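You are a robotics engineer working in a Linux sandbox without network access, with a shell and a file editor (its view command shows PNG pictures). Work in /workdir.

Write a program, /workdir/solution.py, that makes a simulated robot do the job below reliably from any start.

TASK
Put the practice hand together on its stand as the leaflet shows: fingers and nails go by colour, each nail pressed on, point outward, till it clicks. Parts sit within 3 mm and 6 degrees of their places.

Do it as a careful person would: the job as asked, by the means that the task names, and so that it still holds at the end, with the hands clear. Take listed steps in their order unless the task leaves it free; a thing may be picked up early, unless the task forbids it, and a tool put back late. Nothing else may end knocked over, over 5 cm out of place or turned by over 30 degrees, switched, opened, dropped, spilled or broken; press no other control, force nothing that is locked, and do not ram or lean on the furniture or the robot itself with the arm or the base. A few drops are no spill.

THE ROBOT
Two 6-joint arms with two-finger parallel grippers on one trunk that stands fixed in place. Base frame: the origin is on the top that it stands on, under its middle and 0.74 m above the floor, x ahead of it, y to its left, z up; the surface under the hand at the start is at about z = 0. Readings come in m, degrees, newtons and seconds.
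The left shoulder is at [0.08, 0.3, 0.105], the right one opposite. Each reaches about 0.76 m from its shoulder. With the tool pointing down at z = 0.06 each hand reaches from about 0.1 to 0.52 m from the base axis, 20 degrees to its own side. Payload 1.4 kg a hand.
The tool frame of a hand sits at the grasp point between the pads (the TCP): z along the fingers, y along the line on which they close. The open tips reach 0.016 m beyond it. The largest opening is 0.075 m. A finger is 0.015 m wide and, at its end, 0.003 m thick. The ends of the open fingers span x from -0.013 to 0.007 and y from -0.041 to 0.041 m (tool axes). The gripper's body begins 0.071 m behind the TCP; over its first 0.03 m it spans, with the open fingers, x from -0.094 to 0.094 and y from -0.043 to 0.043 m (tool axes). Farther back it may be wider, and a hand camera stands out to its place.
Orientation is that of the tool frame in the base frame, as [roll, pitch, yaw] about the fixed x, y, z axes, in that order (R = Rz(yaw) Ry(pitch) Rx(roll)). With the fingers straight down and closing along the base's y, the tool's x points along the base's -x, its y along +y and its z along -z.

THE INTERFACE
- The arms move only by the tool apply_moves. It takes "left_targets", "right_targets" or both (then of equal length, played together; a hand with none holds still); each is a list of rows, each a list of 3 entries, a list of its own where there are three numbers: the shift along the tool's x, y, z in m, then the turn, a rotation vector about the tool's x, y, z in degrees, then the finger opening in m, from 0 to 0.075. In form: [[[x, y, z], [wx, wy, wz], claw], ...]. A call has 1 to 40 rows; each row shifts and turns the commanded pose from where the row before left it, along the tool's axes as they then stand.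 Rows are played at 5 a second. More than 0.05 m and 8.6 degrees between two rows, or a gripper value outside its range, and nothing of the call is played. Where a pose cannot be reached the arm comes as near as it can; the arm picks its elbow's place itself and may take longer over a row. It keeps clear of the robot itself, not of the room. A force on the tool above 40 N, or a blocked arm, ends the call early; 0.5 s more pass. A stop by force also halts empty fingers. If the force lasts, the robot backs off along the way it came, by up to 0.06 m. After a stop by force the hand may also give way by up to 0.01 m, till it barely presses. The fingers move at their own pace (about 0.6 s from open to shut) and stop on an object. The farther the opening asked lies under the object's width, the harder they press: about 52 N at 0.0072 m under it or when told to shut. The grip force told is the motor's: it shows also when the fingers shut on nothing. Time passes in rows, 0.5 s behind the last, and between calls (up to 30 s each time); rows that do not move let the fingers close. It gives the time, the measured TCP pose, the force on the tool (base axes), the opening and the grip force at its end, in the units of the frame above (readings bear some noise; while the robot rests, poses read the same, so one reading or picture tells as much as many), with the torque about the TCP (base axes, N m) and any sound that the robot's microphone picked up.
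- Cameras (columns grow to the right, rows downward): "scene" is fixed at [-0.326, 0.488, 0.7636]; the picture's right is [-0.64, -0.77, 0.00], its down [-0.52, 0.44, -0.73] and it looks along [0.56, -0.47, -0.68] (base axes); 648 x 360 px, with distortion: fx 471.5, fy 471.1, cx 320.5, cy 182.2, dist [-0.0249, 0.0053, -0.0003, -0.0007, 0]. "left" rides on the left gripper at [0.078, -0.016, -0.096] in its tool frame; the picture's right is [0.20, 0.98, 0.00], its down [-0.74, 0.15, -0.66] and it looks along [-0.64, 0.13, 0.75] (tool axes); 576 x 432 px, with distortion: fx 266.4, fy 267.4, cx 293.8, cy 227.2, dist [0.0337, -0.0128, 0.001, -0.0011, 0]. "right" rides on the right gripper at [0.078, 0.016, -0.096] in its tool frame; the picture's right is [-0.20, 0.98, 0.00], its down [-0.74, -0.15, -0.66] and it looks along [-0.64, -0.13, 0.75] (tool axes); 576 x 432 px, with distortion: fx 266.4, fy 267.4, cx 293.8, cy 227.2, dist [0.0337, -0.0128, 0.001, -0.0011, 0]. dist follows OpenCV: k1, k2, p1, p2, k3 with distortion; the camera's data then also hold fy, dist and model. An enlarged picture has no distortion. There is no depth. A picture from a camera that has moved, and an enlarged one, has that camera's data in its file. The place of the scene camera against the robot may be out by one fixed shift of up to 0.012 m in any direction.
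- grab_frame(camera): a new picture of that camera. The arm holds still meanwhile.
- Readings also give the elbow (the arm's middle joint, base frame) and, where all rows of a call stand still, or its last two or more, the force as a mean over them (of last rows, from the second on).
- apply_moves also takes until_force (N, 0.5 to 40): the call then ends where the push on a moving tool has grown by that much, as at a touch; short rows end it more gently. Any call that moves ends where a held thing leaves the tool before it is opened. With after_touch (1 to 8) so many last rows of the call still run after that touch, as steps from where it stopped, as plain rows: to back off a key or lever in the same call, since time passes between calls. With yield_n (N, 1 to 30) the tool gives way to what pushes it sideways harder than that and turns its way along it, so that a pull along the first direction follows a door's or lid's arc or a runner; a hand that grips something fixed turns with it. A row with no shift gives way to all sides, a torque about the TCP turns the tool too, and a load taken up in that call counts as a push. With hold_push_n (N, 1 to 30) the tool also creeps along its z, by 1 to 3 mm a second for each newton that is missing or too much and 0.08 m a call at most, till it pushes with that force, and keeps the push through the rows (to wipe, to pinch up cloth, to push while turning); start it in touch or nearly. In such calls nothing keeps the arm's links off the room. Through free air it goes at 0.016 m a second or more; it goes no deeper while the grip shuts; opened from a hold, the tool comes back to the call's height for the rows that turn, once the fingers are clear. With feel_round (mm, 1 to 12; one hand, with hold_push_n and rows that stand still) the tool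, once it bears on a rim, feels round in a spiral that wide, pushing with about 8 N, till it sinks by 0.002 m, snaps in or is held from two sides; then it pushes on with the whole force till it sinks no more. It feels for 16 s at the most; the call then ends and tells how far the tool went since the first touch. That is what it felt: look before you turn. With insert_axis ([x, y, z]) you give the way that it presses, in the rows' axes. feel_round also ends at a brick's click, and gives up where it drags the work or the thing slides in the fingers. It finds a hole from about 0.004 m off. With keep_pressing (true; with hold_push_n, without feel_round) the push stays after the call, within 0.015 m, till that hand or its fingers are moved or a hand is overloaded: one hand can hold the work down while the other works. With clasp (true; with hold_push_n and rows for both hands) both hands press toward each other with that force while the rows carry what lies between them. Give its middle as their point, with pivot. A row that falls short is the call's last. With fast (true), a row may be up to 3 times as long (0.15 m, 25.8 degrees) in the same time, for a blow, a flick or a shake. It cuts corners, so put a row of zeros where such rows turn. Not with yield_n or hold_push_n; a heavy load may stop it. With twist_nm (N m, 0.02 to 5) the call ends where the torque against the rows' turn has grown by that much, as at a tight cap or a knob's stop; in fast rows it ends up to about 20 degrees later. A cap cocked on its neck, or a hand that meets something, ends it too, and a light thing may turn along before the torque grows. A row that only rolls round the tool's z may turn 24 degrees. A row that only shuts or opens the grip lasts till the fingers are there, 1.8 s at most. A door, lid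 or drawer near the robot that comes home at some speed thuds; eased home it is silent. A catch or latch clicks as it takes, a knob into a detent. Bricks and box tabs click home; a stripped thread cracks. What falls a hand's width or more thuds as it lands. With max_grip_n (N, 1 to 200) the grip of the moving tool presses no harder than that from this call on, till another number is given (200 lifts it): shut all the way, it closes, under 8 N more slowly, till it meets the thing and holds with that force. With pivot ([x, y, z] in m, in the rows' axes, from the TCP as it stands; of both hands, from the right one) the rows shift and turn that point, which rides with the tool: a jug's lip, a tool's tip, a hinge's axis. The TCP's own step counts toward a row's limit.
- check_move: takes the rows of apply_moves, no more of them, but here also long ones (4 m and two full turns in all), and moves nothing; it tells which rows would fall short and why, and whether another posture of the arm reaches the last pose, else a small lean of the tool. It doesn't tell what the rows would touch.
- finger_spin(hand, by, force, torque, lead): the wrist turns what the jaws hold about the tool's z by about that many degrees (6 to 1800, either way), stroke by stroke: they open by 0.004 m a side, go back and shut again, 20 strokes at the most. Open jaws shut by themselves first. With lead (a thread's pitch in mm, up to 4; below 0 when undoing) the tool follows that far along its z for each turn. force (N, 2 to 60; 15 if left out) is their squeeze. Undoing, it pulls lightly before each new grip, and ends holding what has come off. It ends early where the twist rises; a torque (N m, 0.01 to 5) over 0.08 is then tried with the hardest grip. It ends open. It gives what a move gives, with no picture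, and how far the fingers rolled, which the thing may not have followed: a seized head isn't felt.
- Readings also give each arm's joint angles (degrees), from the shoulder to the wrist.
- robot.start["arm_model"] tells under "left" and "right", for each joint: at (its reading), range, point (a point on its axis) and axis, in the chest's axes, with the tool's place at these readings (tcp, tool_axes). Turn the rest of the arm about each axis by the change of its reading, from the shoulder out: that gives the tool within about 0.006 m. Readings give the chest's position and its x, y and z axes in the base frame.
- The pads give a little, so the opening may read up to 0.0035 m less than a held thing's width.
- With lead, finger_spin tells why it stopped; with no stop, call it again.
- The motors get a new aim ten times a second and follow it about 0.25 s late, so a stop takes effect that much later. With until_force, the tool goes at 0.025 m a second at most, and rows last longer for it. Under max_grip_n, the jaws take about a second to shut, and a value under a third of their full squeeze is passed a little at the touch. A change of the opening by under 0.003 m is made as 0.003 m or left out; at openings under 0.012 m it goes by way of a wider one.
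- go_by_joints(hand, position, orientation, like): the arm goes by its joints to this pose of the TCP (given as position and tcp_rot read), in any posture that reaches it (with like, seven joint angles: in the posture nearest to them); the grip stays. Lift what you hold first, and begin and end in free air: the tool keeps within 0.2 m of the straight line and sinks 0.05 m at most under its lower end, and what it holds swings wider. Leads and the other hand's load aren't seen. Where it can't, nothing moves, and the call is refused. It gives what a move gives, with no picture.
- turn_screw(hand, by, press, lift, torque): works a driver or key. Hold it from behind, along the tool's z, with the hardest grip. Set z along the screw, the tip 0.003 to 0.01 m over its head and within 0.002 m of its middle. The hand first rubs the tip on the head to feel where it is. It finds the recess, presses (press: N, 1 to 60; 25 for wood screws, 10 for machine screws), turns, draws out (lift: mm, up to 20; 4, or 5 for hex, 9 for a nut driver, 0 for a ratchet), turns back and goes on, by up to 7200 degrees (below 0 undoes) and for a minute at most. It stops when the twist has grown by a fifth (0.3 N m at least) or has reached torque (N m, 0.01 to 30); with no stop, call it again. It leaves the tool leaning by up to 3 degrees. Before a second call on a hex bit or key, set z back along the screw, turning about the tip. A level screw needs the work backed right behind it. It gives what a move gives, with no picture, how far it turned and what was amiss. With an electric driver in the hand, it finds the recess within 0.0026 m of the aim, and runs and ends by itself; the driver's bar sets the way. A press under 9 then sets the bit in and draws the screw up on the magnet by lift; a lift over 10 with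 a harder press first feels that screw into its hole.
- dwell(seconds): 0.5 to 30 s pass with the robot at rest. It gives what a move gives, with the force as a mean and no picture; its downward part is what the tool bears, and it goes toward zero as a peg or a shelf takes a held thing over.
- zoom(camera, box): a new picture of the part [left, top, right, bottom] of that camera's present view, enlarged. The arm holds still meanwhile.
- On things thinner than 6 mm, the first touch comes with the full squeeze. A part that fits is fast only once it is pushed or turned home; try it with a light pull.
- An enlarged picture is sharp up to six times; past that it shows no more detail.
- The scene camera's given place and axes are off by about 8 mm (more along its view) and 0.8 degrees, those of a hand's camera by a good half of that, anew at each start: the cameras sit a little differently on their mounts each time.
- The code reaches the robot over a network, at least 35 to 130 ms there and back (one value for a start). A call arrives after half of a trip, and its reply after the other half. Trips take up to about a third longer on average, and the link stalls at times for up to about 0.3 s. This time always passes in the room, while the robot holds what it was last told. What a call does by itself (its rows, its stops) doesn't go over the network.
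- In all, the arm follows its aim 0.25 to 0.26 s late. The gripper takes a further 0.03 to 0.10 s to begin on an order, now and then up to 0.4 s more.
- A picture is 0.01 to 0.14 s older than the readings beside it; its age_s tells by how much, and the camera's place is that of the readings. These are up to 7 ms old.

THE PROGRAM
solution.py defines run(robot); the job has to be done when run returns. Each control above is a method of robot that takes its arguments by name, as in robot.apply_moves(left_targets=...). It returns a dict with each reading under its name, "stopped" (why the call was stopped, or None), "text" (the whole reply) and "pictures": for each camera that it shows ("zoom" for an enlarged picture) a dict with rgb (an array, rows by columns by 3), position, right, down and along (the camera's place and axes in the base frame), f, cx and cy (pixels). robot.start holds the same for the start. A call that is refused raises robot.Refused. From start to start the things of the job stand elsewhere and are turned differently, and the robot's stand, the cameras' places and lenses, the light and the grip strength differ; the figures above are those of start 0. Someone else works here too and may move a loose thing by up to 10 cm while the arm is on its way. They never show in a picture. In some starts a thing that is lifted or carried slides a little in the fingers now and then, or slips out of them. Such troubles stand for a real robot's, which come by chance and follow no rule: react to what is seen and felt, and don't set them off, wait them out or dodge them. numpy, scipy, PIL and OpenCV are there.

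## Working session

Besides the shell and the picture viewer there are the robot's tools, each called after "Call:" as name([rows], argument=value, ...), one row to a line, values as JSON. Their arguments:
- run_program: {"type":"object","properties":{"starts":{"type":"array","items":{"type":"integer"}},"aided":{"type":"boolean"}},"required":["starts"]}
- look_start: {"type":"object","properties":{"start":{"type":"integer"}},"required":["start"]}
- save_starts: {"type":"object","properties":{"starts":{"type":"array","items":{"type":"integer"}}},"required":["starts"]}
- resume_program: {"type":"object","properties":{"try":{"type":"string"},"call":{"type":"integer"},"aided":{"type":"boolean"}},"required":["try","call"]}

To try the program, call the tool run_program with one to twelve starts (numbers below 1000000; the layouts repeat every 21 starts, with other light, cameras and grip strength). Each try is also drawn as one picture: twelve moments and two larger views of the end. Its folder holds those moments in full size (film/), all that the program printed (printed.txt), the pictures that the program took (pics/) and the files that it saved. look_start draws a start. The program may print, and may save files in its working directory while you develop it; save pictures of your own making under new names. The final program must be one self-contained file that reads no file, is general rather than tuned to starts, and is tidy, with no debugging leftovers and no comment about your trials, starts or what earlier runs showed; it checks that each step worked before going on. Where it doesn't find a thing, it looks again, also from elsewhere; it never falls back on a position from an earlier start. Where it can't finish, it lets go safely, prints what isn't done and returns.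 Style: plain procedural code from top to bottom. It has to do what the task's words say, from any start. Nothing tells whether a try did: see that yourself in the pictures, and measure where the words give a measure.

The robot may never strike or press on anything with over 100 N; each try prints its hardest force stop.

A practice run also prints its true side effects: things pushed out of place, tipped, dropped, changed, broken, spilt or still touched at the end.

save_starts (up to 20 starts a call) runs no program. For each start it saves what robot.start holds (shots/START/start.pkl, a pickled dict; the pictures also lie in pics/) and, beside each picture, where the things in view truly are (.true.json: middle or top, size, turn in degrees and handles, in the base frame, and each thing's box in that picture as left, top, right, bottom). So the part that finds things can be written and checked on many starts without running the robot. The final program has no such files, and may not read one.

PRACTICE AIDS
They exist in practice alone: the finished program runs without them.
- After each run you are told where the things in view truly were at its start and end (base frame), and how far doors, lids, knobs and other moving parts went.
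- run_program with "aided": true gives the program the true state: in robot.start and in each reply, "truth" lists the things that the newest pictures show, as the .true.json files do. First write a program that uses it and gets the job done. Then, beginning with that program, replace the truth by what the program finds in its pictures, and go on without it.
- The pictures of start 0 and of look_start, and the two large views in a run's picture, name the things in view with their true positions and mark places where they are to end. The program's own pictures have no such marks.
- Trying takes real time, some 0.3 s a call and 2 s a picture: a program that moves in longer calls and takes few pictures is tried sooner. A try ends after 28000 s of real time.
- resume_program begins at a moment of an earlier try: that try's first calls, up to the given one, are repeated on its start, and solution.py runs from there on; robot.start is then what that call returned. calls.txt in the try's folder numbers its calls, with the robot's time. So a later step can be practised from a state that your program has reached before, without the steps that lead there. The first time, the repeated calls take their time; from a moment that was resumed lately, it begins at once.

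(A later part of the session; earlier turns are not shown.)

```bash
cd /workdir && cat src/40* src/50*
```

```text
# ---------------------------------------------------------------- what is known, and how well

def claim_slots(job, spreads):
    """Make room in the filter for more unknowns."""
    first = len(job.covariance)
    job.covariance = np.pad(job.covariance, (0, len(spreads)))
    slots = np.arange(first, first + len(spreads))
    job.covariance[slots, slots] = np.square(spreads)
    return slots


def new_body(job, name, kind, form=None, colour=None):
    """Something with a pose: in the base frame, or in the tool frame while a hand has it."""
    body = Record(name=name, kind=kind, shape=form, colour=colour, pose=None, hand=None, seen=False,
                  seated=False, clicked=False, parent=None, seat=None, slots=claim_slots(job, np.zeros(6)))
    job.bodies.append(body)
    return body


def spread(x, y, z, about_x, about_y, about_z):
    """Standard deviations of a pose, given in mm and degrees."""
    return np.array([x * MM, y * MM, z * MM, about_x * DEG, about_y * DEG, about_z * DEG])


def assume(job, body, pose, spreads, hand=None):
    """Forget what was known of a body's pose and begin anew from a guess."""
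    body.pose, body.hand = pose, hand
    job.covariance[body.slots, :] = job.covariance[:, body.slots] = 0
    job.covariance[body.slots, body.slots] = np.square(spreads)


def loosen(job, body, spreads, about=None):
    """Allow that a body has shifted, and turned about its origin or about a point in its outer frame."""
    changes = np.diag(spreads)
    if about is not None:
        changes[:, :3] += np.cross(changes[:, 3:], body.pose[:3, 3] - about)
    job.covariance[np.ix_(body.slots, body.slots)] += changes.T @ changes


def place_of(body, changes=None):
    """A body's pose in the base frame, if need be for each row of changes to the unknowns."""
    pose = body.pose if changes is None else nudged(body.pose, changes[..., body.slots])
    if body.hand is None:
        return pose
    errors = None if changes is None else body.hand.errors + changes[..., body.hand.slots]
    return tool_pose(body.hand, errors) @ pose


def slopes_of(job, pose_for):
    """A pose that depends on the unknowns, and its slopes by them (6 x unknowns)."""
    poses = pose_for(np.vstack([np.zeros(len(job.covariance)), 1e-6 * np.eye(len(job.covariance))]))
    return poses[0], step_between(poses[0], poses[1:]).T / 1e-6


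def rebase(job, body, pose_for, spreads, hand=None):
    """Give a body a pose that follows from other unknowns, keeping the ties between them."""
    pose, slopes = slopes_of(job, pose_for)
    ties = slopes @ job.covariance
    job.covariance[body.slots, :] = ties
    job.covariance[:, body.slots] = ties.T
    job.covariance[np.ix_(body.slots, body.slots)] = ties @ slopes.T + np.diag(np.square(spreads))
    body.pose, body.hand = pose, hand


def attach(job, body, arm, spreads):
    rebase(job, body, lambda changes: inverse(place_of(arm.jaws, changes)) @ place_of(body, changes), spreads, arm)
    arm.load = body


def detach(job, arm, spreads):
    body, arm.load = arm.load, None
    body.seen = False
    if body.kind == "palm":
        body.shape = palm_shape()
    rebase(job, body, lambda changes: place_of(body, changes), spreads)


def sighting(job, camera, body):
    """A body's expected pose before a camera, with its slopes and covariance."""
    pose, slopes = slopes_of(job, lambda changes: inverse(place_of(camera, changes)) @ place_of(body, changes))
    return pose, slopes, slopes @ job.covariance @ slopes.T + 1e-12 * np.eye(6)


def apply_changes(job, changes):
    for arm in job.arms:
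        arm.errors = arm.errors + changes[arm.slots]
    for body in job.bodies:
        if body.pose is not None:
            body.pose = nudged(body.pose, changes[body.slots])


def learn(job, camera, body, seen, information):
    """Take in a body's pose before a camera, known with this information matrix."""
    total = np.zeros(len(job.covariance))
    for _ in range(3):
        expected, slopes, prior = sighting(job, camera, body)
        gain = job.covariance @ slopes.T @ np.linalg.solve(np.eye(6) + information @ prior, information)
        changes = gain @ (step_between(expected, seen) + slopes @ total) - total
        apply_changes(job, changes)
        total += changes
    job.covariance -= gain @ slopes @ job.covariance
    job.covariance = (job.covariance + job.covariance.T) / 2


def note_joints(job, arm, path):
    """Follow an arm along read joint angles; what was learnt of its slack fades as it moves."""
    path = np.vstack([arm.q, path])
    for turn in np.diff(path[:, 0]):
        arm.play = np.clip(arm.play - turn / BASE_PLAY, -1, 1)
    moved = np.maximum(np.abs(path - arm.q).max(0) - 0.06 * DEG, 0)
    kept = np.exp(-moved / (4 * DEG) - moved.sum() / (60 * DEG))
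    slots = arm.slots[6:12]
    arm.errors[6:12] *= kept
    job.covariance[slots, :] *= kept[:, None]
    job.covariance[:, slots] *= kept
    job.covariance[slots, slots] += (1 - kept ** 2) * SLACK_SPREAD ** 2
    job.covariance[arm.slots[:6], arm.slots[:6]] += (0.015 * DEG) ** 2 * moved.sum()
    arm.q = path[-1]


# ---------------------------------------------------------------- pictures

def picture_pose(picture):
    left, _, right = np.linalg.svd(np.array([picture["right"], picture["down"], picture["along"]]).T)
    return frame(left @ right, picture["position"])


def take_view(job, camera, window=None):
    """An undistorted picture of a window of a camera's view, or of all of it."""
    window = [0, 0, *camera.size] if window is None else window
    reply = listen(job, job.robot.zoom(camera=camera.name, box=[int(round(edge)) for edge in window]))
    picture = reply["pictures"]["zoom"]
    if camera.hand:
        read = picture_pose(picture) @ inverse(camera.nominal)
        note_joints(job, camera.hand, joints_for(camera.hand.base, read))
    image = cv2.GaussianBlur(picture["rgb"].astype(np.float32) / 255, (0, 0), 0.7)
    return Record(camera=camera, image=image, focal=picture["f"], centre=np.array([picture["cx"], picture["cy"]]),
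                  size=np.array(image.shape[1::-1]), pose=place_of(camera))


def project(lens, points):
    """Pixels of points that are given in the frame of a camera or view."""
    return points[..., :2] / np.maximum(points[..., 2:], 1e-3) * lens.focal + lens.centre


def pixels_of(view, points):
    return project(view, carry(inverse(view.pose), points))


def within(lens, pixels, border=2):
    return ((pixels > border) & (pixels < lens.size - 1 - border)).all(-1)


def view_of(job, camera, points, margin):
    """A picture enlarged on points in the base frame, with a margin in m round them."""
    seen = carry(inverse(place_of(camera)), points)
    pixels = np.clip(project(camera, seen), 0, camera.size)
    low, high = pixels.min(0), pixels.max(0)
    border = margin * camera.focal / max(seen[:, Z].mean(), 0.05)
    half = camera.size / 2 * np.clip(((high - low + 2 * border) / camera.size).max(), 1 / 6, 1)
    middle = np.clip((low + high) / 2, half, camera.size - half)
    return take_view(job, camera, [*(middle - half), *(middle + half)])


def sample(image, pixels):
    """An image's values at any array of pixel places."""
    flat = pixels.reshape(-1, 2).astype(np.float32)
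    padded = np.pad(flat, ((0, -len(flat) % 1024), (0, 0))).reshape(-1, 1024, 2)
    values = cv2.remap(image, padded, None, cv2.INTER_LINEAR, borderMode=cv2.BORDER_REPLICATE)
    return values.reshape((-1,) + image.shape[2:])[:len(flat)].reshape(pixels.shape[:-1] + image.shape[2:])


def solids_of(body):
    return jaw_solids(body.hand.opening) if body.kind == "jaws" else body.shape.solids


def in_sight(job, eye, points, ignored=(), margin=0.4 * MM):
    """Whether no known thing lies between an eye and each point, all in the base frame."""
    clear = np.ones(len(points), bool)
    for body in job.bodies:
        if body.kind == "camera" or body.pose is None or any(body is other for other in ignored):
            continue
        back = inverse(place_of(body))
        local_eye, local = carry(back, [eye])[0], carry(back, points)
        short = local + unit(local_eye - local) * (1.2 * MM + 3 * margin)
        for faces in solids_of(body):
            clear &= ~hides(faces, local_eye, short, margin)
    return clear


# ---------------------------------------------------------------- fitting shapes to pictures

def hull_outline(view, pose, part):
    """Evenly spaced points round a mark's outline, in the body's frame, and their outward normals."""
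    pixels = project(view, carry(pose, part.corners))
    order = cv2.convexHull(pixels.astype(np.float32), returnPoints=False)[:, 0]
    following = np.roll(order, -1)
    sides = pixels[following] - pixels[order]
    ends = np.cumsum(length(sides))
    places = (np.arange(part.count) + 0.5) / part.count * ends[-1]
    side = np.searchsorted(ends, places)
    share = 1 - (ends[side] - places) / np.maximum(length(sides[side]), 1e-9)
    depths = carry(pose, part.corners)[:, Z]
    near, far = depths[order[side]], depths[following[side]]
    share = (share * near / (share * near + (1 - share) * far))[:, None]
    points = part.corners[order[side]] * (1 - share) + part.corners[following[side]] * share
    kept = part.keep(points) if part.keep else np.ones(len(points), bool)
    return points[kept], unit(sides[side][kept, ::-1] * (1, -1))


def jaw_outline(view, pose, arm):
    counts = (5, 4, 4, 8, 2, 4, 7, 7)
    points, ahead = [], []
    for side in (-1, 1):
        corners = JAW_OUTLINE * MM * (1, side, 1) + (0, side * arm.opening / 2, 0)
        face_shows = arm.opening > 0.03 and arm.opening / 2 - side * arm.camera.nominal[Y, 3] > 0.012
        for start, end, count in zip(corners, corners[1:], counts if face_shows else counts[:5]):
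            points += [start + (end - start) * (k + 0.5) / count for k in range(count)]
            ahead += [unit(end - start) * 0.1 * MM] * count
    points = np.array(points)
    along = unit(project(view, carry(pose, points + ahead)) - project(view, carry(pose, points)))
    return points, along[:, ::-1] * (1, -1)


def outline(job, view, body, pose):
    """The points of a body's marks that should show in a view, with normal, tone and noise of each."""
    if body.kind == "jaws":
        points, normals = jaw_outline(view, pose, body.hand)
        tones, noise = np.zeros((len(points), 3)), np.full(len(points), 0.15 * MM)
        shows = np.ones(len(points), bool)
    else:
        parts = [hull_outline(view, pose, part) for part in body.shape.marks]
        counts = [len(part[0]) for part in parts]
        points, normals = (np.vstack(column) for column in zip(*parts))
        tones = np.repeat([part.tone for part in body.shape.marks], counts, 0)
        noise = np.repeat([part.noise for part in body.shape.marks], counts)
        eye = inverse(pose)[:3, 3]
        shows = in_sight(job, view.pose[:3, 3], carry(view.pose @ pose, points), [body])
        for faces in body.shape.solids:
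            shows &= ~hides(faces, eye, points + unit(eye - points) * MM, -0.5 * MM)
    seen = carry(pose, points)
    shows &= within(view, project(view, seen), 4) & (seen[:, Z] > 0.03)
    return Record(points=points[shows], normals=normals[shows], tones=tones[shows], noise=noise[shows])


def find_edges(view, pixels, line, reach):
    """For each outline point, how far along its normal the best fitting edge lies, and its strength."""
    stride = max(0.5, reach.max() / 24)
    offsets = np.arange(-reach.max() - 2 * stride, reach.max() + 2.5 * stride, stride)
    across = pixels[:, None] + offsets[:, None] * line.normals[:, None]
    along = line.normals[:, None, ::-1] * (1, -1)
    profiles = sum(sample(view.image, across + side * along) for side in (-1.5, 0, 1.5)) / 3
    inner, outer, offsets = profiles[:, :-4], profiles[:, 4:], offsets[2:-2]
    ratio = np.log((inner + 0.04) / (outer + 0.04))
    match = (unit(ratio) * line.tones[:, None]).sum(-1)
    match = np.where(line.tones.any(-1)[:, None], np.clip(3 * match - 0.2, 0, 1), 1)
    strength = length(np.sqrt(inner + 0.02) - np.sqrt(outer + 0.02)) * match
    favoured = strength * np.exp(-0.7 * (offsets / reach[:, None]) ** 2) * (np.abs(offsets) <= reach[:, None])
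    best = np.clip(favoured.argmax(1), 1, len(offsets) - 2)
    before, peak, after = (strength[np.arange(len(best)), best + k] for k in (-1, 0, 1))
    fine = np.clip((before - after) / np.minimum(2 * (before - 2 * peak + after), -1e-6), -1, 1)
    return offsets[best] + stride * fine, peak


def pixel_slopes(view, pose, points):
    """Pixels of a body's points and their slopes by a nudge of its pose (points x 2 x 6)."""
    pixels = project(view, carry(nudged(pose, np.vstack([np.zeros(6), 1e-6 * np.eye(6)])), points))
    return pixels[0], np.moveaxis(pixels[1:] - pixels[0], 0, -1) / 1e-6


def best_offset(view, pixels, line, radius):
    """The shift in the picture, up to a radius, that lays an outline best on edges."""
    stride = max(1.0, radius / 14)
    shifts = np.stack(combinations(*[np.arange(-radius, radius + stride, stride)] * 2), -1)
    image = np.log(cv2.GaussianBlur(view.image, (0, 0), stride) + 0.04)
    places, out = pixels + shifts[:, None], (1 + stride) * line.normals
    ratio = sample(image, places - out) - sample(image, places + out)
    steps = np.where(line.tones.any(-1), (ratio * line.tones).sum(-1), length(ratio))
    score = np.clip(steps, -0.1, 0.4).mean(1) * np.exp(-0.15 * (length(shifts) / radius) ** 2)
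    return shifts[score.argmax()]


def fit_outline(job, view, body, expected, prior, start=None):
    """Fit a body's pose before the camera to the edges in a view, within what was expected."""
    pose, pull = expected if start is None else start, np.linalg.inv(prior)
    line = outline(job, view, body, pose)
    if len(line.points) < 12:
        return None
    if start is None:
        pixels, slopes = pixel_slopes(view, pose, line.points)
        middle = slopes.mean(0)
        scatter = middle @ prior @ middle.T
        offset = best_offset(view, pixels, line, np.clip(3.5 * np.sqrt(np.linalg.eigvalsh(scatter)[-1]), 4, 90))
        pose = nudged(pose, prior @ middle.T @ np.linalg.solve(scatter + np.eye(2), offset))
    for reach in (2.5, 1.6, 1.0, 0.7, 0.5, 0.5):
        line = outline(job, view, body, pose)
        if len(line.points) < 12:
            return None
        scale = view.focal / carry(pose, line.points)[:, Z]
        noise = np.hypot(line.noise * scale, 0.4)
        pixels = project(view, carry(pose, line.points))
        offsets, strength = find_edges(view, pixels, line, np.maximum(reach * MM * scale, 3 * noise))
        targets = pixels + offsets[:, None] * line.normals
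        trust = np.clip((strength - 0.015) / 0.05, 0, 1)
        for _ in range(3):
            pixels, slopes = pixel_slopes(view, pose, line.points)
            slopes = (slopes * line.normals[..., None]).sum(1)
            misses = ((targets - pixels) * line.normals).sum(1)
            weights = trust / (1 + (misses / (noise * 4 * reach)) ** 2) ** 2 / noise ** 2 / 4
            # A blurred edge may lie a little inside or outside the true one, all round alike.
            shared = weights @ slopes / (weights.sum() + (body.kind == "jaws") * 1e9 + 1 / 0.5 ** 2)
            information = (slopes - shared).T @ (weights[:, None] * slopes)
            urge = (slopes - shared).T @ (weights * misses)
            pose = nudged(pose, np.linalg.solve(information + pull, urge - pull @ step_between(expected, pose)))
    away = step_between(expected, pose)
    information = information + 1e-4 * pull
    agree = (trust > 0.25) & (np.abs(misses) < 2.5 * noise)
    return Record(pose=pose, information=information, seen=nudged(pose, np.linalg.solve(information, pull @ away)),
                  surprise=np.sqrt(away @ pull @ away), match=agree.mean(), count=agree.sum(),
                  quality=np.mean(trust * np.exp(-0.5 * (misses / noise) ** 2)))


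def observe(job, view, body, least_match=0.55):
    """Look for a body in a view where it is expected; if it is there, learn from it."""
    view.pose = place_of(view.camera)
    expected, _, prior = sighting(job, view.camera, body)
    fit = fit_outline(job, view, body, expected, prior)
    if fit is None or fit.match < least_match or fit.surprise > 10 * fit.match:
        return False
    if fit.surprise > 4:
        loosen(job, body, (fit.surprise - 4) * spread(1.5, 1.5, 0.5, 0.3, 0.3, 0.7))
    learn(job, view.camera, body, fit.seen, fit.information)
    view.pose = place_of(view.camera)
    return True


def corners_of(body):
    return carry(place_of(body), body.shape.corners)


def doubt_of(job, camera, body):
    """How far off a body may be from where a camera expects it, in m."""
    return np.sqrt(np.trace(sighting(job, camera, body)[2][:2, :2]))


def look_at(job, camera, body, **limits):
    margin = 4 * MM + 2.5 * doubt_of(job, camera, body)
    return observe(job, view_of(job, camera, corners_of(body), margin), body, **limits)


def calibrate_camera(job, arm):
    """Find where a hand's camera sits, from how its own jaws look at three openings."""
    window = np.array([0.26, 0.28, 0.76, 0.78]) * np.tile(arm.camera.size, 2)
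    for opening in (0.02, 0.045, WIDE_OPEN):
        set_opening(job, arm, opening)
        view = take_view(job, arm.camera, window)
        expected, _, prior = sighting(job, arm.camera, arm.jaws)
        line = outline(job, view, arm.jaws, expected)
        span = np.linspace(-1, 1, 25) * np.clip(3 * np.sqrt(np.trace(prior[:3, :3]) / 3), 1.5 * MM, 16 * MM)
        trials = shift(*combinations(span, span, span)) @ expected
        image = cv2.GaussianBlur(np.sqrt(view.image.mean(2)), (0, 0), 2.5)
        pixels = project(view, carry(trials, line.points))
        steps = np.abs(sample(image, pixels + 4 * line.normals) - sample(image, pixels - 4 * line.normals))
        fit = fit_outline(job, view, arm.jaws, expected, prior, trials[np.minimum(steps, 0.15).sum(1).argmax()])
        if fit and fit.match > 0.6 and fit.surprise < 6:
            learn(job, arm.camera, arm.jaws, fit.seen, fit.information)
```

```bash
cd /workdir && cat src/60* src/70* src/75*
```

```text
# ---------------------------------------------------------------- moving
# The joints are springs with dry friction: each comes to rest a lag short of its aim. The lags
# are learnt as the arm moves, and a push is made by leading the aims beyond the joints.

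def read_pose(reply, side):
    turn = Rotation.from_euler("xyz", reply[side + "_tcp_rot"], degrees=True)
    return frame(turn.as_matrix(), reply[side + "_position"])


def rows_for(arm, aims):
    """Rows that lead from the present aim through joint aims, split where they would be too long."""
    corners = np.vstack([arm.aim, aims])
    tools = links(arm.base, corners)[-1]
    steps = step_between(tools[:-1], tools[1:])
    counts = np.maximum(length(steps[:, :3]) / 0.042, length(steps[:, 3:]) / (7.5 * DEG)).astype(int) + 1
    between = [np.linspace(start, end, count + 1)[1:] for start, end, count in zip(corners, aims, counts)]
    tools = links(arm.base, np.vstack([arm.aim] + between))[-1]
    steps = step_between(np.eye(4), inverse(tools[:-1]) @ tools[1:])
    return [[step[:3].tolist(), (step[3:] / DEG).tolist(), float(arm.grip)] for step in steps]


def listen(job, reply):
    job.clicks += sum(sound in str(reply.get("heard", "")) for sound in ("snap", "click"))
    return reply


def send(job, arm, aims, **options):
    """Play joint aims in one call, and see that it ran to its end with the load still in the jaws."""
    reply = listen(job, job.robot.apply_moves(**{arm.side + "_targets": rows_for(arm, aims)}, **options))
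    stopped = reply["stopped"]
    reached = joints_for(arm.base, read_pose(reply, arm.side))
    on_the_way = [] if stopped else [q for q in aims[:-1] if abs(q[0] - reached[0]) > DEG]
    note_joints(job, arm, np.array(on_the_way + [reached]))
    arm.aim = reached if stopped else aims[-1]
    arm.opening = max(reply[arm.side + "_opening"], 0.0)
    if arm.load is not None and ("left the tool" in str(stopped) or arm.opening < arm.width / 2 - 2 * MM):
        body = arm.load
        detach(job, arm, np.zeros(6))
        raise Setback(f"the {body.name} slipped out of the jaws")
    if stopped:
        raise Setback(f"the {arm.side} arm was stopped: {stopped}")


def follow(job, arm, path, free=True):
    """Move through read joint angles, a row for each."""
    aims, ways, before = [], np.zeros(6), arm.q
    for q in path:
        moving = np.abs(q - before) > 0.02 * DEG
        ways, before = np.where(moving, np.sign(q - before), ways), np.where(moving, q, before)
        aims.append(q + arm.lags.mean(0) + ways * (arm.lags[1] - arm.lags[0]) / 2)
    for first in range(0, len(aims), 30):
        send(job, arm, aims[first:first + 30])
    if free:
        # More lag than friction explains means that the robot's aim is not the one on record.
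        if np.abs(arm.aim - arm.q - arm.lags.mean(0)).max() > 2.5 * DEG: say('DESYNC', arm.side, (arm.aim - arm.q) / DEG, 'at', arm.q / DEG)
        arm.aim = arm.q + np.clip(arm.aim - arm.q, arm.lags[0] - 0.3 * DEG, arm.lags[1] + 0.3 * DEG)
        for lags, way in zip(arm.lags, (-1, 1)):
            lags += (ways == way) * np.clip(0.4 * (arm.aim - arm.q - lags), -0.1 * DEG, 0.1 * DEG)


def line_between(start, end, pace):
    """Poses along a straight line from after its start to its end, at most pace metres apart."""
    step = step_between(start, end)
    count = int(max(1, np.ceil(length(step[:3]) / pace), np.ceil(length(step[3:]) / (5 * DEG))))
    return nudged(start, np.linspace(0, 1, count + 1)[1:, None] * step)


def path_through(arm, tools):
    path = readings_for(arm, np.array(tools))
    if joint_room(path).min() < -JOINT_RESERVE:
        raise Setback(f"the {arm.side} arm cannot reach")
    return path


def glide(job, arm, tool, pace=0.015, free=True):
    """Move the tool along a straight line."""
    follow(job, arm, path_through(arm, line_between(tool_pose(arm), tool, pace)), free)


def sweep(arm, start, end):
    """Joint angles on the way from start to end, eased at both ends and close enough together to be rows."""
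    tools = links(arm.base, np.linspace(start, end, 21))[-1]
    steps = step_between(tools[:-1], tools[1:])
    count = int(20 * max(length(steps[:, :3]).max() / 0.03, length(steps[:, 3:]).max() / (6 * DEG))) + 1
    shares = np.r_[0.4, np.arange(1, count), count - 0.4, count] / count
    return start + shares[:, None] * (end - start)


def point_slopes(arm, spot):
    """How a spot of the tool moves with each joint (3 x 6)."""
    places = carry(links(arm.base, arm.q + np.vstack([np.zeros(6), 1e-6 * np.eye(6)]))[-1], [spot])[:, 0]
    return (places[1:] - places[0]).T / 1e-6


def spot_at(arm, spot):
    return carry(tool_pose(arm), [spot])[0]


def home_in(job, arm, spot, target, tolerance, drop=0.0):
    """Bring a spot of the tool to where the shoulder alone would lower it by drop onto a target.

    The wrist and the shoulder are moved first, since they take the finest steps.
    """
    for _ in range(8):
        slopes = point_slopes(arm, spot)
        miss = target - spot_at(arm, spot) + drop * slopes[:, 1] / slopes[Z, 1]
        shares = (slopes * (0.005, 0.3, 0.005, 1, 1, 0)).T
        turns = shares @ np.linalg.solve(slopes @ shares, miss)
        shifts = np.abs(turns) * length(slopes.T) / tolerance / (1, 2.5 if drop else 1, 1, 1, 1, 1)
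        if shifts.max() < 1:
            return
        follow(job, arm, [arm.q + np.clip(turns, -2 * DEG, 2 * DEG) * (shifts > 0.7)])


def sink(job, arm, depth):
    """Lower the tool by the shoulder alone, which leaves the wrist as it was set."""
    q = arm.q.copy()
    q[1] -= depth / point_slopes(arm, TIP)[Z, 1]
    follow(job, arm, np.linspace(arm.q, q, 5)[1:], free=False)


def push(job, arm, tools, spot, force):
    """Lead the tool through poses while a spot of it pushes with a force in N, given in the base's axes."""
    send(job, arm, path_through(arm, tools) + arm.lags.mean(0) + force @ point_slopes(arm, spot) / STIFFNESS)


def press(job, arm, spot, forces):
    """Push straight down with growing forces until something clicks, then ease off.

    Returns whether it clicked, and how far the spot went down.
    """
    start, clicks, depth = tool_pose(arm), job.clicks, 0.0
    for force in forces:
        push(job, arm, [raised(start, -depth)] * 2, spot, -force * UP)
        depth = carry(start, [spot])[0, Z] - spot_at(arm, spot)[Z]
        if depth > 0.02 or job.clicks > clicks:
            break
    for share in (0.4, 0):
        push(job, arm, [tool_pose(arm)] * 2, spot, -share * force * UP)
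    return job.clicks > clicks, depth


def set_opening(job, arm, opening, force=200):
    """Open or shut the jaws where they are, and wait for them."""
    arm.grip = opening
    send(job, arm, np.tile(arm.q + arm.lags.mean(0), (2 if force > 60 else 7, 1)), max_grip_n=force)


# ---------------------------------------------------------------- room to move

MAP_CORNER = np.array([-0.3, -0.9])
MAP_SIZE = np.array([1.3, 1.7])
FINE, COARSE = 2 * MM, 10 * MM
TRAVEL_GAP = 0.018
UNKNOWN_HEIGHT = 0.27


def cells_of(points, cell):
    """The map cells under points, as a pair of index arrays."""
    index = ((points[..., :2] - MAP_CORNER) / cell).astype(np.int32)
    return tuple(np.clip(index[..., axis], 0, round(MAP_SIZE[axis] / cell) - 1) for axis in (X, Y))


def map_points(cell):
    """The middles of all map cells, on the table."""
    xs, ys = (MAP_CORNER[axis] + (np.arange(round(MAP_SIZE[axis] / cell)) + 0.5) * cell for axis in (X, Y))
    return np.stack(np.broadcast_arrays(xs[:, None], ys, 0.0), -1)


def disc(radius):
    """Squared distances from the middle, in cells, and which of them lie within a radius."""
    steps = np.arange(-int(radius), int(radius) + 1)
    squares = steps[:, None] ** 2 + steps ** 2
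    return squares, (squares <= radius ** 2).astype(np.uint8)


def height_map(job, ignored):
    """How high the known things stand over each fine cell."""
    points = map_points(FINE)
    heights = np.zeros(points.shape[:2], np.float32)
    for body in job.bodies:
        if body.shape is None or body.pose is None or body.hand or any(body is other for other in ignored):
            continue
        for faces, corners in zip(body.shape.solids, body.shape.parts):
            rows, columns = cells_of(carry(body.pose, corners), FINE)
            patch = np.s_[rows.min():rows.max() + 1, columns.min():columns.max() + 1]
            planes = faces @ inverse(body.pose)
            levels = -(points[patch] @ planes[:, :3].T + planes[:, 3]) / (planes[:, Z] + 1e-9)
            top, bottom = levels[..., planes[:, Z] > -1e-9].min(-1), levels[..., planes[:, Z] <= -1e-9].max(-1)
            heights[patch] = np.maximum(heights[patch], np.where(top >= bottom, top, 0))
    return heights


def survey_room(job, ignored=()):
    """Height maps that the jaws, the gripper's body and the middles of the links have to stay above.

    The wary ones keep more distance from tall things.
    """
    heights = np.maximum(height_map(job, ignored), np.where(job.known, 0, UNKNOWN_HEIGHT).astype(np.float32))
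    step = round(COARSE / FINE)
    squares, reach = disc(LINK_RADIUS / COARSE)
    bulge = np.sqrt(np.maximum(LINK_RADIUS ** 2 - squares * COARSE ** 2, 0))
    jaws = cv2.dilate(heights, disc(1)[1])
    room = Record(heights=heights, jaws=np.where(jaws > 0, jaws, -3 * MM), body=[], links=[])
    for level in (heights, np.maximum(heights, cv2.dilate(heights * (heights > 0.04), disc(0.02 / FINE)[1]))):
        room.body.append(cv2.dilate(level, disc(4)[1]) + 3 * MM)
        coarse = level.reshape(len(level) // step, step, -1, step).max((1, 3))
        room.links.append(grey_dilation(coarse, footprint=reach, structure=bulge))
    return room


def link_points(arm, q):
    """Middles of balls that cover an arm from above its shoulder to its gripper's body."""
    shoulder, elbow, wrist, neck, tool = links(arm.base, q)
    chain = [carry(shoulder, [(0, 0, z) for z in (0.13, 0.175, 0.22, UPPER_ARM)]),
             carry(elbow, [(x, 0, FOREARM[1]) for x in (0.03, 0.085, 0.14, 0.195, FOREARM[0])]),
             carry(neck, [(-0.03, 0, 0.03), (0, 0, 0), (0.04, 0, 0)])]
    return np.concatenate(chain, -2), tool


def arm_balls(arm, q):
    """Middles of balls that cover a whole arm but for its jaws' ends."""
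    chain, tool = link_points(arm, q)
    return np.concatenate([chain, carry(tool, [(-0.06, 0, -0.08), (0.07, 0, -0.095), (-0.02, 0, -0.045)])], -2)


def clearance(room, arm, q, opening, cargo=None, wide=False):
    """How far an arm at true joint angles (n x 6) stays above things, in m: plainly, and warily (2 x n).

    Cargo is points in the tool frame. With wide, the jaws keep as far away as the gripper's body.
    """
    chain, tool = link_points(arm, q)
    jaws = jaw_points(opening) if cargo is None else np.vstack([jaw_points(opening), cargo])
    tests = [(chain, room.links, COARSE), (carry(tool, GRIPPER_POINTS), room.body, FINE),
             (carry(tool, jaws), room.body if wide else [room.jaws] * 2, FINE)]
    tests = [(points[..., Z], maps, cells_of(points, cell)) for points, maps, cell in tests]
    return np.min([[(levels - heights[cells]).min(-1) for heights in maps] for levels, maps, cells in tests], 0)


def other_arm(job, arm):
    return next(each for each in job.arms if each is not arm)


def travel_gaps(job, room, arm, q):
    """How far an arm at read joint angles (n x 6) stays from things and from the other arm (2 x n)."""
    other = other_arm(job, arm)
    apart = length(arm_balls(arm, q)[:, :, None] - arm_balls(other, other.q)).min((1, 2)) - 2 * LINK_RADIUS
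    cargo = None if arm.load is None else carry(arm.load.pose, arm.load.shape.points)
    return np.minimum(apart, clearance(room, arm, q + joint_errors(arm, q), max(arm.opening, arm.grip), cargo, True))


def plan_travel(job, arm, goal):
    """Read joint angles to sweep through, so as to reach a goal without touching anything; or None."""
    room, ends = survey_room(job), np.array([arm.q, goal])
    end_tips, end_gaps = links(arm.base, ends)[-1][:, :3, 3], travel_gaps(job, room, arm, ends)

    def open_way(start, end):
        """The gap may shrink toward the two ends of the whole way, as far as it is small there."""
        q = np.linspace(start, end, int(np.abs(end - start).max() / (1.5 * DEG)) + 3)
        away = length(links(arm.base, q)[-1][:, None, :3, 3] - end_tips)
        needed = np.minimum((end_gaps[..., None, :] + 0.15 * away).min(-1) - 2 * MM, TRAVEL_GAP)
        needed[1] = np.where(((away < 0.08) & (end_gaps[1] < end_gaps[0])).any(-1), -1, needed[1])
        return bool((travel_gaps(job, room, arm, q) > needed).all())

    if open_way(*ends):
        return [goal]
    count = 1000
    stops = arm.q + job.random.choice([0, 0, 0.25, 0.5, 0.75, 1, 1], (count, 1)) * (goal - arm.q)
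    stops += job.random.uniform(0, 1, (count, 1)) ** 2 * (0, 1, 1, 1, 0, 0) * (PERCH - stops)
    stops += job.random.normal(0, 12 * DEG, (count, 6)) * job.random.uniform(0, 1.5, (count, 1))
    stops = stops[(joint_room(stops) > 0) & (travel_gaps(job, room, arm, stops)[0] > TRAVEL_GAP)]
    trees = [[[end]] for end in ends]
    for stop in stops[np.argsort(effort(stops - arm.q) + effort(stops - goal))[:400]]:
        joins = []
        for tree in trees:
            nearest = sorted(tree[1:], key=lambda way: effort(way[-1] - stop))[:2]
            joins.append(next((way for way in tree[:1] + nearest if open_way(way[-1], stop)), None))
            tree += [joins[-1] + [stop]] if joins[-1] else []
        if all(joins):
            return joins[0][1:] + [stop] + joins[1][::-1]
    return None


def effort(turns):
    return length(turns * (1, 1.5, 1, 0.6, 0.5, 0.3))


def pass_through(job, arm, stops):
    follow(job, arm, np.vstack([sweep(arm, start, end) for start, end in zip([arm.q] + stops, stops)]))


def travel(job, arm, goal):
    """Go to read joint angles through free air."""
    stops = plan_travel(job, arm, goal)
    if stops is None:
        raise Setback(f"the {arm.side} arm finds no free way")
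    pass_through(job, arm, stops)


def park(job, arm):
    """Draw an arm up and turn it a little outward, away from the other arm's work."""
    rest = PERCH + (np.sign(arm.base[Y]) * 25 * DEG, 0, 0, 0, 0, 0)
    if arm.load is None and np.abs(arm.q - rest).max() > 3 * DEG:
        travel(job, arm, rest)


def take_vantage(job, arm, points, distance, used=(), steepness=50 * DEG):
    """Go to where an arm's camera sees points from about a distance and from none of the used directions."""
    count, middle, room = 3000, points.mean(0), survey_room(job)
    turns, tilts, leans, across, up, away = job.random.uniform(
        (-np.pi, -1, -0.8, -0.4, -0.6, 0.8), (np.pi, 0.6, 0.8, 0.4, -0.25, 1.6), (count, 6)).T
    axes = spin(Z, turns) @ DOWN @ spin(Y, tilts) @ spin(X, leans)
    sights = unit(np.c_[across, up, np.ones(count)]) * (away * distance)[:, None]
    tools = shift(*(middle - carry(axes @ arm.camera.pose, sights[:, None])[:, 0]).T) @ axes
    q = readings_for(arm, tools)
    usable = joint_room(q) > 0
    usable[usable] = travel_gaps(job, room, arm, q[usable])[1] > 0.03
    q, away, eyes = q[usable], away[usable], (tools[usable] @ arm.camera.pose)[:, :3, 3]
    directions = unit(eyes - middle)
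    costs = 0.3 * effort(q - arm.q) + 2 * np.abs(away - 1) + 2 * np.abs(np.arcsin(directions[:, Z]) - steepness)
    costs += sum(3 * np.exp(-(length(directions - direction) / 0.6) ** 2) for direction in used)
    for k in np.argsort(costs)[:30]:
        stops = in_sight(job, eyes[k], middle + [(0, 0, 0.03)], [arm.jaws]).all() and plan_travel(job, arm, q[k])
        if stops:
            pass_through(job, arm, stops)
            return directions[k]
    return None


# ---------------------------------------------------------------- finding things

NAIL_AT_REST = shift(z=5.9 * MM) @ spin(X, -24 * DEG)


def rests_of(body):
    """The ways in which a thing can lie on a level top."""
    if body.kind == "nail":
        rolled = [shift(z=height * MM) @ spin(Y, side * roll * DEG)
                  for height, roll in ((5, 42), (6.2, 170)) for side in (-1, 1)]
        return [NAIL_AT_REST, shift(z=TAB_DEPTH * MM)] + rolled
    return [np.eye(4)]


def try_guesses(job, view, body, guesses, spreads):
    """Fit each guess at a body's pose to a view, and add the fit's quality to its score."""
    for guess in guesses:
        assume(job, body, guess.pose, spreads)
        expected, _, prior = sighting(job, view.camera, body)
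        fit = fit_outline(job, view, body, expected, prior)
        if fit:
            guess.pose = view.pose @ fit.pose
            guess.score += fit.quality - 0.005 * fit.surprise ** 2
    guesses.sort(key=lambda guess: -guess.score)
```

```bash
cd /workdir && cat src/80* src/85*
```

```text
# ---------------------------------------------------------------- choosing grasps
# Few grasps reach both where a part lies and its seat. Where none does, the part is put down on a
# free spot and taken anew, by either hand. Costs count in such steps.

STANDOFF = 0.06
PAD = np.array([1.1, 0, 9.5]) * MM
# By kind: the part's width and the jaws' squeeze in N; how far it is lifted, how high it
# hovers before it is seated, how far it may then be rolled, and the point of it that goes in first.
HANDLING = {
    "palm": Record(width=0.046, squeeze=30, rise=0.026, hover=0.020, roll=6 * DEG, key=(0, 0, 0)),
    "finger": Record(width=0.017, squeeze=30, rise=0.028, hover=0.024, roll=16 * DEG, key=(0, 0, 0)),
    "nail": Record(width=0.015, squeeze=50, rise=0.024, hover=0.0083, roll=4 * DEG,
                   key=(0, TAB_MIDDLE * MM, -TAB_DEPTH * MM))}


def opening_for(width):
    return 1.28 * width + 7 * MM


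def jaw_poses(turns, tilts, leans, width):
    """Tool poses round a thing of some width at the origin, with the jaws' lowest corner level with it.

    A tilt is about the closing line and lifts the camera; a lean is across it and lifts one jaw.
    """
    depth = 6 * MM * (np.cos(tilts) + np.abs(np.sin(tilts)))
    height = np.abs(np.sin(leans)) * width / 2
    return shift(z=height) @ spin(Z, turns) @ spin(X, leans) @ shift(z=depth) @ DOWN @ spin(Y, tilts) @ shift(*-PAD)


def grasps_of(body):
    """Tool poses in a part's frame that take it across its width, and what each costs for its lean."""
    if body.kind == "palm":
        places, most_tilt, most_lean = (-45, -54, -62), 36, 0
    elif body.kind == "finger":
        places, most_tilt, most_lean = (0.55 * SLOT_PLACES[body.colour] + 3,), 36, 32
    else:
        places, most_tilt, most_lean = (-2.5,), 54, 32
    places, turns, tilts, leans = combinations(places, (-90, 90), np.arange(-most_tilt, most_tilt + 1, 9),
                                               np.arange(-most_lean, most_lean + 1, 8))
    floors = np.minimum(0.6 - 0.2 * np.abs(leans), -0.8) - np.abs(tilts) / 45 if body.kind == "nail" else 2.5
    tools = shift(0, places * MM, floors * MM) @ jaw_poses(turns * DEG, tilts * DEG, leans * DEG, HANDLING[body.kind].width)
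    gripper = carry(tools, np.vstack([jaw_points(HANDLING[body.kind].width + 5 * MM), GRIPPER_POINTS]))
    fits = (gap_to_shape(body, gripper) > 0).all(-1) | (body.kind != "palm")
    return Record(tools=tools[fits], costs=((leans / 16) ** 2 * 0.6 + np.abs(places - places[0]) / 60)[fits])


def gap_to_shape(body, points):
    return np.min([gap_to(faces, points) for faces in body.shape.solids], 0)


def strain(room, arm, body, tools, reserve=0.0):
    """What it costs an arm to work on a part at tool poses: endless where it is out of reach or blocked."""
    flat, handling = tools.reshape(-1, 4, 4), HANDLING[body.kind]
    q = joints_for(arm.base, np.stack([flat, raised(flat, handling.rise)]))
    spare = joint_room(q - joint_errors(arm, q)).min(0) + reserve
    gaps = np.full((2, len(flat)), -1.0)
    for index in np.array_split(np.flatnonzero(spare > 0), len(flat) // 4000 + 1):
        gaps[:, index] = clearance(room, arm, q[0, index], opening_for(handling.width)) + reserve / DEG * MM
    costs = np.exp(-np.abs(spare) / (3 * DEG)) + 0.5 * np.exp(-np.abs(gaps[0]) / (1.5 * MM)) + (gaps[1] < 0)
    costs += 0.3 * ((np.arcsin(flat[:, Z, X]) - 8 * DEG) / (40 * DEG)) ** 4
    return np.where(gaps[0] > 0, costs, np.inf).reshape(tools.shape[:-2])


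def seat_of(body):
    return place_of(body.parent) @ body.seat


def seats_for(body):
    """The seat on the parent, also rolled a little either way, and what each roll costs."""
    handling, shares = HANDLING[body.kind], np.linspace(-1, 1, 5)
    key = shift(*handling.key)
    return body.seat @ key @ spin(Y, shares * handling.roll) @ inverse(key), 1.2 * shares ** 2


def seat_costs(room, arm, body, grasps, reserve=0.0):
    """What it costs an arm to seat a part that it holds by any of some grasps (seats x grasps)."""
    seats, costs = seats_for(body)
    tools = (place_of(body.parent) @ seats)[:, None] @ grasps
    tilts, leans = np.arcsin(grasps[:, Z, X]), np.arcsin(grasps[:, Z, Y])
    fussiness = 1.2 if body.kind == "nail" else 0.3
    costs = costs[:, None] + fussiness * (((tilts - 5 * DEG) / (28 * DEG)) ** 2 + (leans / (20 * DEG)) ** 4)
    blind = grasps[:, Y, X] * (-1 if body.kind == "palm" else 1) > 0
    return costs + 0.4 * blind + strain(room, arm, body, tools, reserve)


def family_of(job, body):
    """A body and all that sits on it."""
    return [body] + [each for part in job.parts if part.parent is body and part.seated for each in family_of(job, part)]


def free_spots(job, room, body, count):
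    """Poses in which a part could lie on bare table, well away from all else."""
    crowded = cv2.dilate(((room.heights > 0) | ~job.table).astype(np.uint8), disc(0.016 / FINE)[1])
    crowded |= cv2.distanceTransform((room.heights < 0.04).astype(np.uint8), cv2.DIST_L2, 5) * FINE < 0.07
    places = map_points(FINE)[crowded == 0]
    places = places[np.min([length(places - arm.base * (1, 1, 0)) for arm in job.arms], 0) < 0.55]
    places = places[job.random.integers(len(places), size=6 * count)]
    spots = shift(*places.T) @ spin(Z, job.random.uniform(-np.pi, np.pi, len(places))) @ rests_of(body)[0]
    return spots[~crowded[cells_of(carry(spots, body.shape.points), FINE)].any(-1)][:count]


def plan_for(job, body):
    """What it costs to finish a part from each grasp of each arm, and from each of some free spots."""
    grasps, family = grasps_of(body), family_of(job, body)
    room, seat_room = survey_room(job, family), survey_room(job, family + [body.parent] * (body.kind == "nail"))
    spots = free_spots(job, room, body, 60000 // len(grasps.tools))[:600]
    held = np.array([seat_costs(seat_room, arm, body, grasps.tools).min(0) for arm in job.arms])
    at_spots = np.stack([strain(room, arm, body, spots[:, None] @ grasps.tools) for arm in job.arms], 1)
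    for _ in range(3):
        lying = np.sort((at_spots + grasps.costs + held).reshape(len(spots), -1), 1)[:, :2].mean(1) + 1
        held = np.minimum(held, (at_spots + lying[:, None, None]).min(0))
    return Record(room=room, seat_room=seat_room, grasps=grasps.tools, spots=spots, held=held + grasps.costs, lying=lying)


def pick_costs(job, plan, body, poses):
    """What it costs to finish a part that lies at poses (... x 4 x 4), by each arm and grasp (... x 2 x grasps)."""
    return np.stack([strain(plan.room, arm, body, poses[..., None, :, :] @ plan.grasps) for arm in job.arms], -2) + plan.held


def best_hold(job, body):
    """The arm and the grasp that work best on a part at its seat."""
    grasps, room = grasps_of(body), survey_room(job, family_of(job, body) + [body.parent] * (body.kind == "nail"))
    costs = np.array([seat_costs(room, arm, body, grasps.tools, JOINT_RESERVE / 2)[2] + grasps.costs for arm in job.arms])
    return cheapest(job, costs, grasps.tools)


def cheapest(job, costs, grasps):
    """The arm and grasp with the least cost; after setbacks, chance has a growing say."""
    costs = costs + 0.3 * job.setbacks * job.random.uniform(size=costs.shape)
    which, grasp = np.unravel_index(costs.argmin(), costs.shape)
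    if not np.isfinite(costs[which, grasp]):
        raise Setback("neither arm can reach")
    return job.arms[which], grasps[grasp]


# ---------------------------------------------------------------- handling

def reaches(arm, tool):
    return joint_room(readings_for(arm, tool)) > -JOINT_RESERVE / 2


def come_over(job, arm, body, tool):
    """Travel to above a tool pose for a part, as far back as the arm can reach."""
    park(job, other_arm(job, arm))
    low = raised(tool, HANDLING[body.kind].rise)
    stands = [each for each in (raised(low, 0.025), low @ shift(z=-0.025)) if reaches(arm, each)]
    travel(job, arm, path_through(arm, (stands + [low])[:1])[0])


def rise(job, arm, height):
    """Lift the tool straight up, or draw it back where the arm cannot reach that."""
    tool = tool_pose(arm)
    ways = [raised(tool, height), raised(tool @ shift(z=-height / 2), height / 2), tool @ shift(z=-height)]
    for way in [each for each in ways if reaches(arm, each)][:1]:
        glide(job, arm, way, 0.008)


def expect(job, arm, body):
    """Look at a thing that the next move depends on."""
    if not look_at(job, arm.camera, body):
        body.seen = False
        raise Setback(f"the {body.name} is not where it was")


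def check_load(job, arm):
    """Measure how a part lies in the jaws, where it may have slid or swung."""
    body = arm.load
    for slide in (1, 4):
        loosen(job, body, slide * spread(0.8, 0.05, 0.8, 0.6, 3, 0.3), PAD)
        if look_at(job, arm.camera, body):
            return True
    return False


def take_hold(job, arm, body, width):
    """Shut the jaws on a part that lies between them and is about so wide there."""
    set_opening(job, arm, 0.0, HANDLING[body.kind].squeeze)
    say('shut', arm.opening * 1000, tr(body))
    if not 0.7 * width - 2 * MM < arm.opening < width + 4 * MM:
        body.seen = False
        raise Setback(f"the jaws missed the {body.name}")
    arm.width, body.seated = arm.opening, False
    attach(job, body, arm, spread(0.8, 0.5, 0.8, 6, 3, 3))
    middle = carry(inverse(body.pose), [PAD])[0] * (0, 1, 0) + middle_of(body) * (0, 0, 1)
    body.pose = shift(y=-carry(body.pose, [middle])[0, Y]) @ body.pose
    if body.kind == "palm":
        body.shape = palm_shape(arm.opening / MM)


def reach_down(job, arm, body, grasp, opening, short):
    """Bring the jaws by eye to a pose in a part's frame, but for the last short way down."""
    arm.grip = opening
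    come_over(job, arm, body, body.pose @ grasp)
    expect(job, arm, body)
    glide(job, arm, raised(body.pose @ grasp, HANDLING[body.kind].rise))
    look_at(job, arm.camera, body)
    glide(job, arm, raised(body.pose @ grasp, short + MM), 0.006)
    home_in(job, arm, PAD, carry(body.pose @ grasp, [PAD])[0] + short * UP, 0.5 * MM if body.kind == "nail" else MM)


def pick(job, arm, body, grasp, width):
    reach_down(job, arm, body, grasp, opening_for(width), 0)
    take_hold(job, arm, body, width)
    rise(job, arm, HANDLING[body.kind].rise)
    check_load(job, arm)


def let_go(job, arm):
    """Open the jaws, rise clear of the part and see how it lies."""
    body = arm.load
    set_opening(job, arm, min(arm.width + (0.02 if body.kind == "palm" else 0.009), WIDE_OPEN))
    detach(job, arm, np.zeros(6))
    loosen(job, body, spread(1, 1, 2, 4, 4, 3), spot_at(arm, PAD))
    review(job, arm, body)


def review(job, arm, body):
    """Rise clear of a part that was worked on, and look at it."""
    rise(job, arm, HANDLING[body.kind].rise)
    set_opening(job, arm, max(arm.grip, 0.05))
    body.seen = look_at(job, arm.camera, body)


def put_down(job, arm, spot):
    body = arm.load
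    come_over(job, arm, body, spot @ inverse(body.pose))
    check_load(job, arm)
    glide(job, arm, raised(spot @ inverse(body.pose), 0.01))
    glide(job, arm, spot @ inverse(body.pose), 0.003, free=False)
    let_go(job, arm)


def share_in_view(job, arm, q, body):
    """What share of a body's marks, the sharp ones counting most, an arm's camera would see at joint angles."""
    present, arm.q = arm.q, q
    view = Record(**{**vars(arm.camera), "pose": place_of(arm.camera)})
    line = outline(job, view, body, inverse(view.pose) @ body.pose)
    arm.q = present
    return np.sum(line.noise ** -2.0) / sum(part.count * part.noise ** -2 for part in body.shape.marks)


def approach_seat(job, arm, seat):
    """Come over a seat, on the way looking at its parent from a place where the load does not hide it."""
    body = arm.load
    park(job, other_arm(job, arm))
    steps = job.random.uniform(-1, 1, (400, 6)) * spread(110, 110, 20, 15, 15, 20) * np.linspace(0, 1, 400)[:, None] ** 0.6
    q = readings_for(arm, raised(nudged(place_of(body.parent) @ seat @ inverse(body.pose), steps), 0.05))
    usable = joint_room(q) > 0
    usable[usable] = travel_gaps(job, survey_room(job), arm, q[usable])[0] > 0.012
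    tried = np.flatnonzero(usable)[::usable.sum() // 50 + 1]
    if len(tried):
        shares = np.array([share_in_view(job, arm, q[k], body.parent) for k in tried])
        best = tried[np.argmax(np.sqrt(np.minimum(shares, 0.5)) - 2 * length(steps[tried, :3]) - 0.2 * length(steps[tried, 3:]))]
        say('peek', body.name, '%.2f' % shares[0], 'best %.0f' % (1000 * length(steps[best, :3])), '%.2f' % shares[tried == best][0])
        travel(job, arm, q[best])
        expect(job, arm, body.parent)
    come_over(job, arm, body, place_of(body.parent) @ seat @ inverse(body.pose))


def aim_at_seat(job, arm, seat):
    """Bring the held part from above its parent to just over a seat on it, by eye."""
    body = arm.load
    handling = HANDLING[body.kind]

    def goal():
        return place_of(body.parent) @ seat

    glide(job, arm, raised(goal() @ inverse(body.pose), handling.rise))
    check_load(job, arm)
    look_at(job, arm.camera, body.parent)
    glide(job, arm, raised(goal() @ inverse(body.pose), handling.hover + MM), 0.006)
    for again in (True, False):
        key, drop = carry(body.pose, [handling.key])[0], 2.5 * MM
        home_in(job, arm, key, carry(raised(goal(), handling.hover - drop), [handling.key])[0], 0.25 * MM, drop)
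        if again:
            look_at(job, arm.camera, body.parent)
    return key


def offset_of(body):
    """How far a part is shifted and turned from its seat, in the seat's axes."""
    key = shift(*HANDLING[body.kind].key)
    return step_between(key, inverse(seat_of(body)) @ place_of(body) @ key)


def set_in(job, arm, seat):
    """Lower the held palm onto its pins, or the held finger into its socket."""
    body = arm.load
    key = aim_at_seat(job, arm, seat)
    sink(job, arm, 6 * MM)
    glide(job, arm, raised(place_of(body.parent) @ seat @ inverse(body.pose), -MM), 0.003, free=False)
    press(job, arm, key, (3, 6))
    loosen(job, body, spread(1, 0.1, 1, 1, 5, 1), PAD)
    look_at(job, arm.camera, body)
    say('set in', mmdeg(offset_of(body)), toff(body))
    if offset_of(body)[Z] > 0.01:
        raise Setback(f"the {body.name} did not go in")
    let_go(job, arm)


def press_on(job, arm, seat):
    """Press the held nail's tab into its finger's slot, trying a little to each side if it stands on the rim."""
    body = arm.load
    for across, along in ((0, 0), (0, 0), (0.7, 0), (-0.7, 0), (0, 0.8), (0, -0.8)):
        key = aim_at_seat(job, arm, shift(across * MM, along * MM) @ seat)
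        sink(job, arm, 3 * MM)
        _, settled = press(job, arm, key, (3,))
        body.clicked, depth = press(job, arm, key, (6, 10, 14, 18, 22))
        say('pressed', across, along, body.clicked, 'settled %.1f depth %.1f' % (settled * 1000, depth * 1000), mmdeg(offset_of(body)), toff(body))
        if body.clicked or depth > 3 * MM:
            let_go(job, arm)
            return
        loosen(job, body.parent, spread(0.2, 0.2, 0.1, 0.3, 0.3, 0.5))
    raise Setback(f"the {body.name} did not go in")


def press_home(job, body):
    """Push a nail that stands in its slot down with the jaws' ends until it clicks."""
    arm, grasp = best_hold(job, body)
    reach_down(job, arm, body, raised(grasp, 7 * MM), 6 * MM, 3 * MM)
    sink(job, arm, 3 * MM)
    body.clicked, _ = press(job, arm, TIP, range(4, 37, 4))
    loosen(job, body, spread(0.5, 0.5, 3, 3, 3, 1))
    loosen(job, body.parent, spread(0.2, 0.2, 0.1, 0.3, 0.3, 1))
    review(job, arm, body)


def straighten(job, body):
    """Swivel a finger in its socket until it points the way it should."""
    arm, grasp = best_hold(job, body)
    reach_down(job, arm, body, grasp, opening_for(HANDLING["finger"].width), 0)
    look_at(job, arm.camera, body.parent)
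    take_hold(job, arm, body, HANDLING["finger"].width)
    check_load(job, arm)
    glide(job, arm, seat_of(body) @ inverse(body.pose), 0.003, free=False)
    home_in(job, arm, PAD, carry(seat_of(body) @ inverse(body.pose), [PAD])[0], 0.5 * MM)
    let_go(job, arm)


def deliver(job, plan, arm):
    """Seat the held part, or else put it down where a better grasp can take it."""
    body = arm.load
    grasp = inverse(body.pose)
    seating = seat_costs(plan.seat_room, arm, body, grasp[None], JOINT_RESERVE / 2)[:, 0]
    resting = strain(plan.room, arm, body, plan.spots @ grasp, JOINT_RESERVE / 2) + np.minimum(plan.lying, 50)
    resting += 2 * length(plan.spots[:, :3, 3] - place_of(body)[:3, 3])
    say('deliver', euler(grasp), 'seat', seating.min().round(1), 'rest', resting.min().round(1), plan.spots[resting.argmin(), :2, 3] * 1000)
    if not np.isfinite(min(seating.min(), resting.min())):
        let_go(job, arm)
    elif resting.min() < seating.min() + 2 * arm.misses:
        put_down(job, arm, plan.spots[resting.argmin()])
    else:
        seat = seats_for(body)[0][seating.argmin()]
        arm.misses += 1
        approach_seat(job, arm, seat)
        (press_on if body.kind == "nail" else set_in)(job, arm, seat)
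    arm.misses = 0
```

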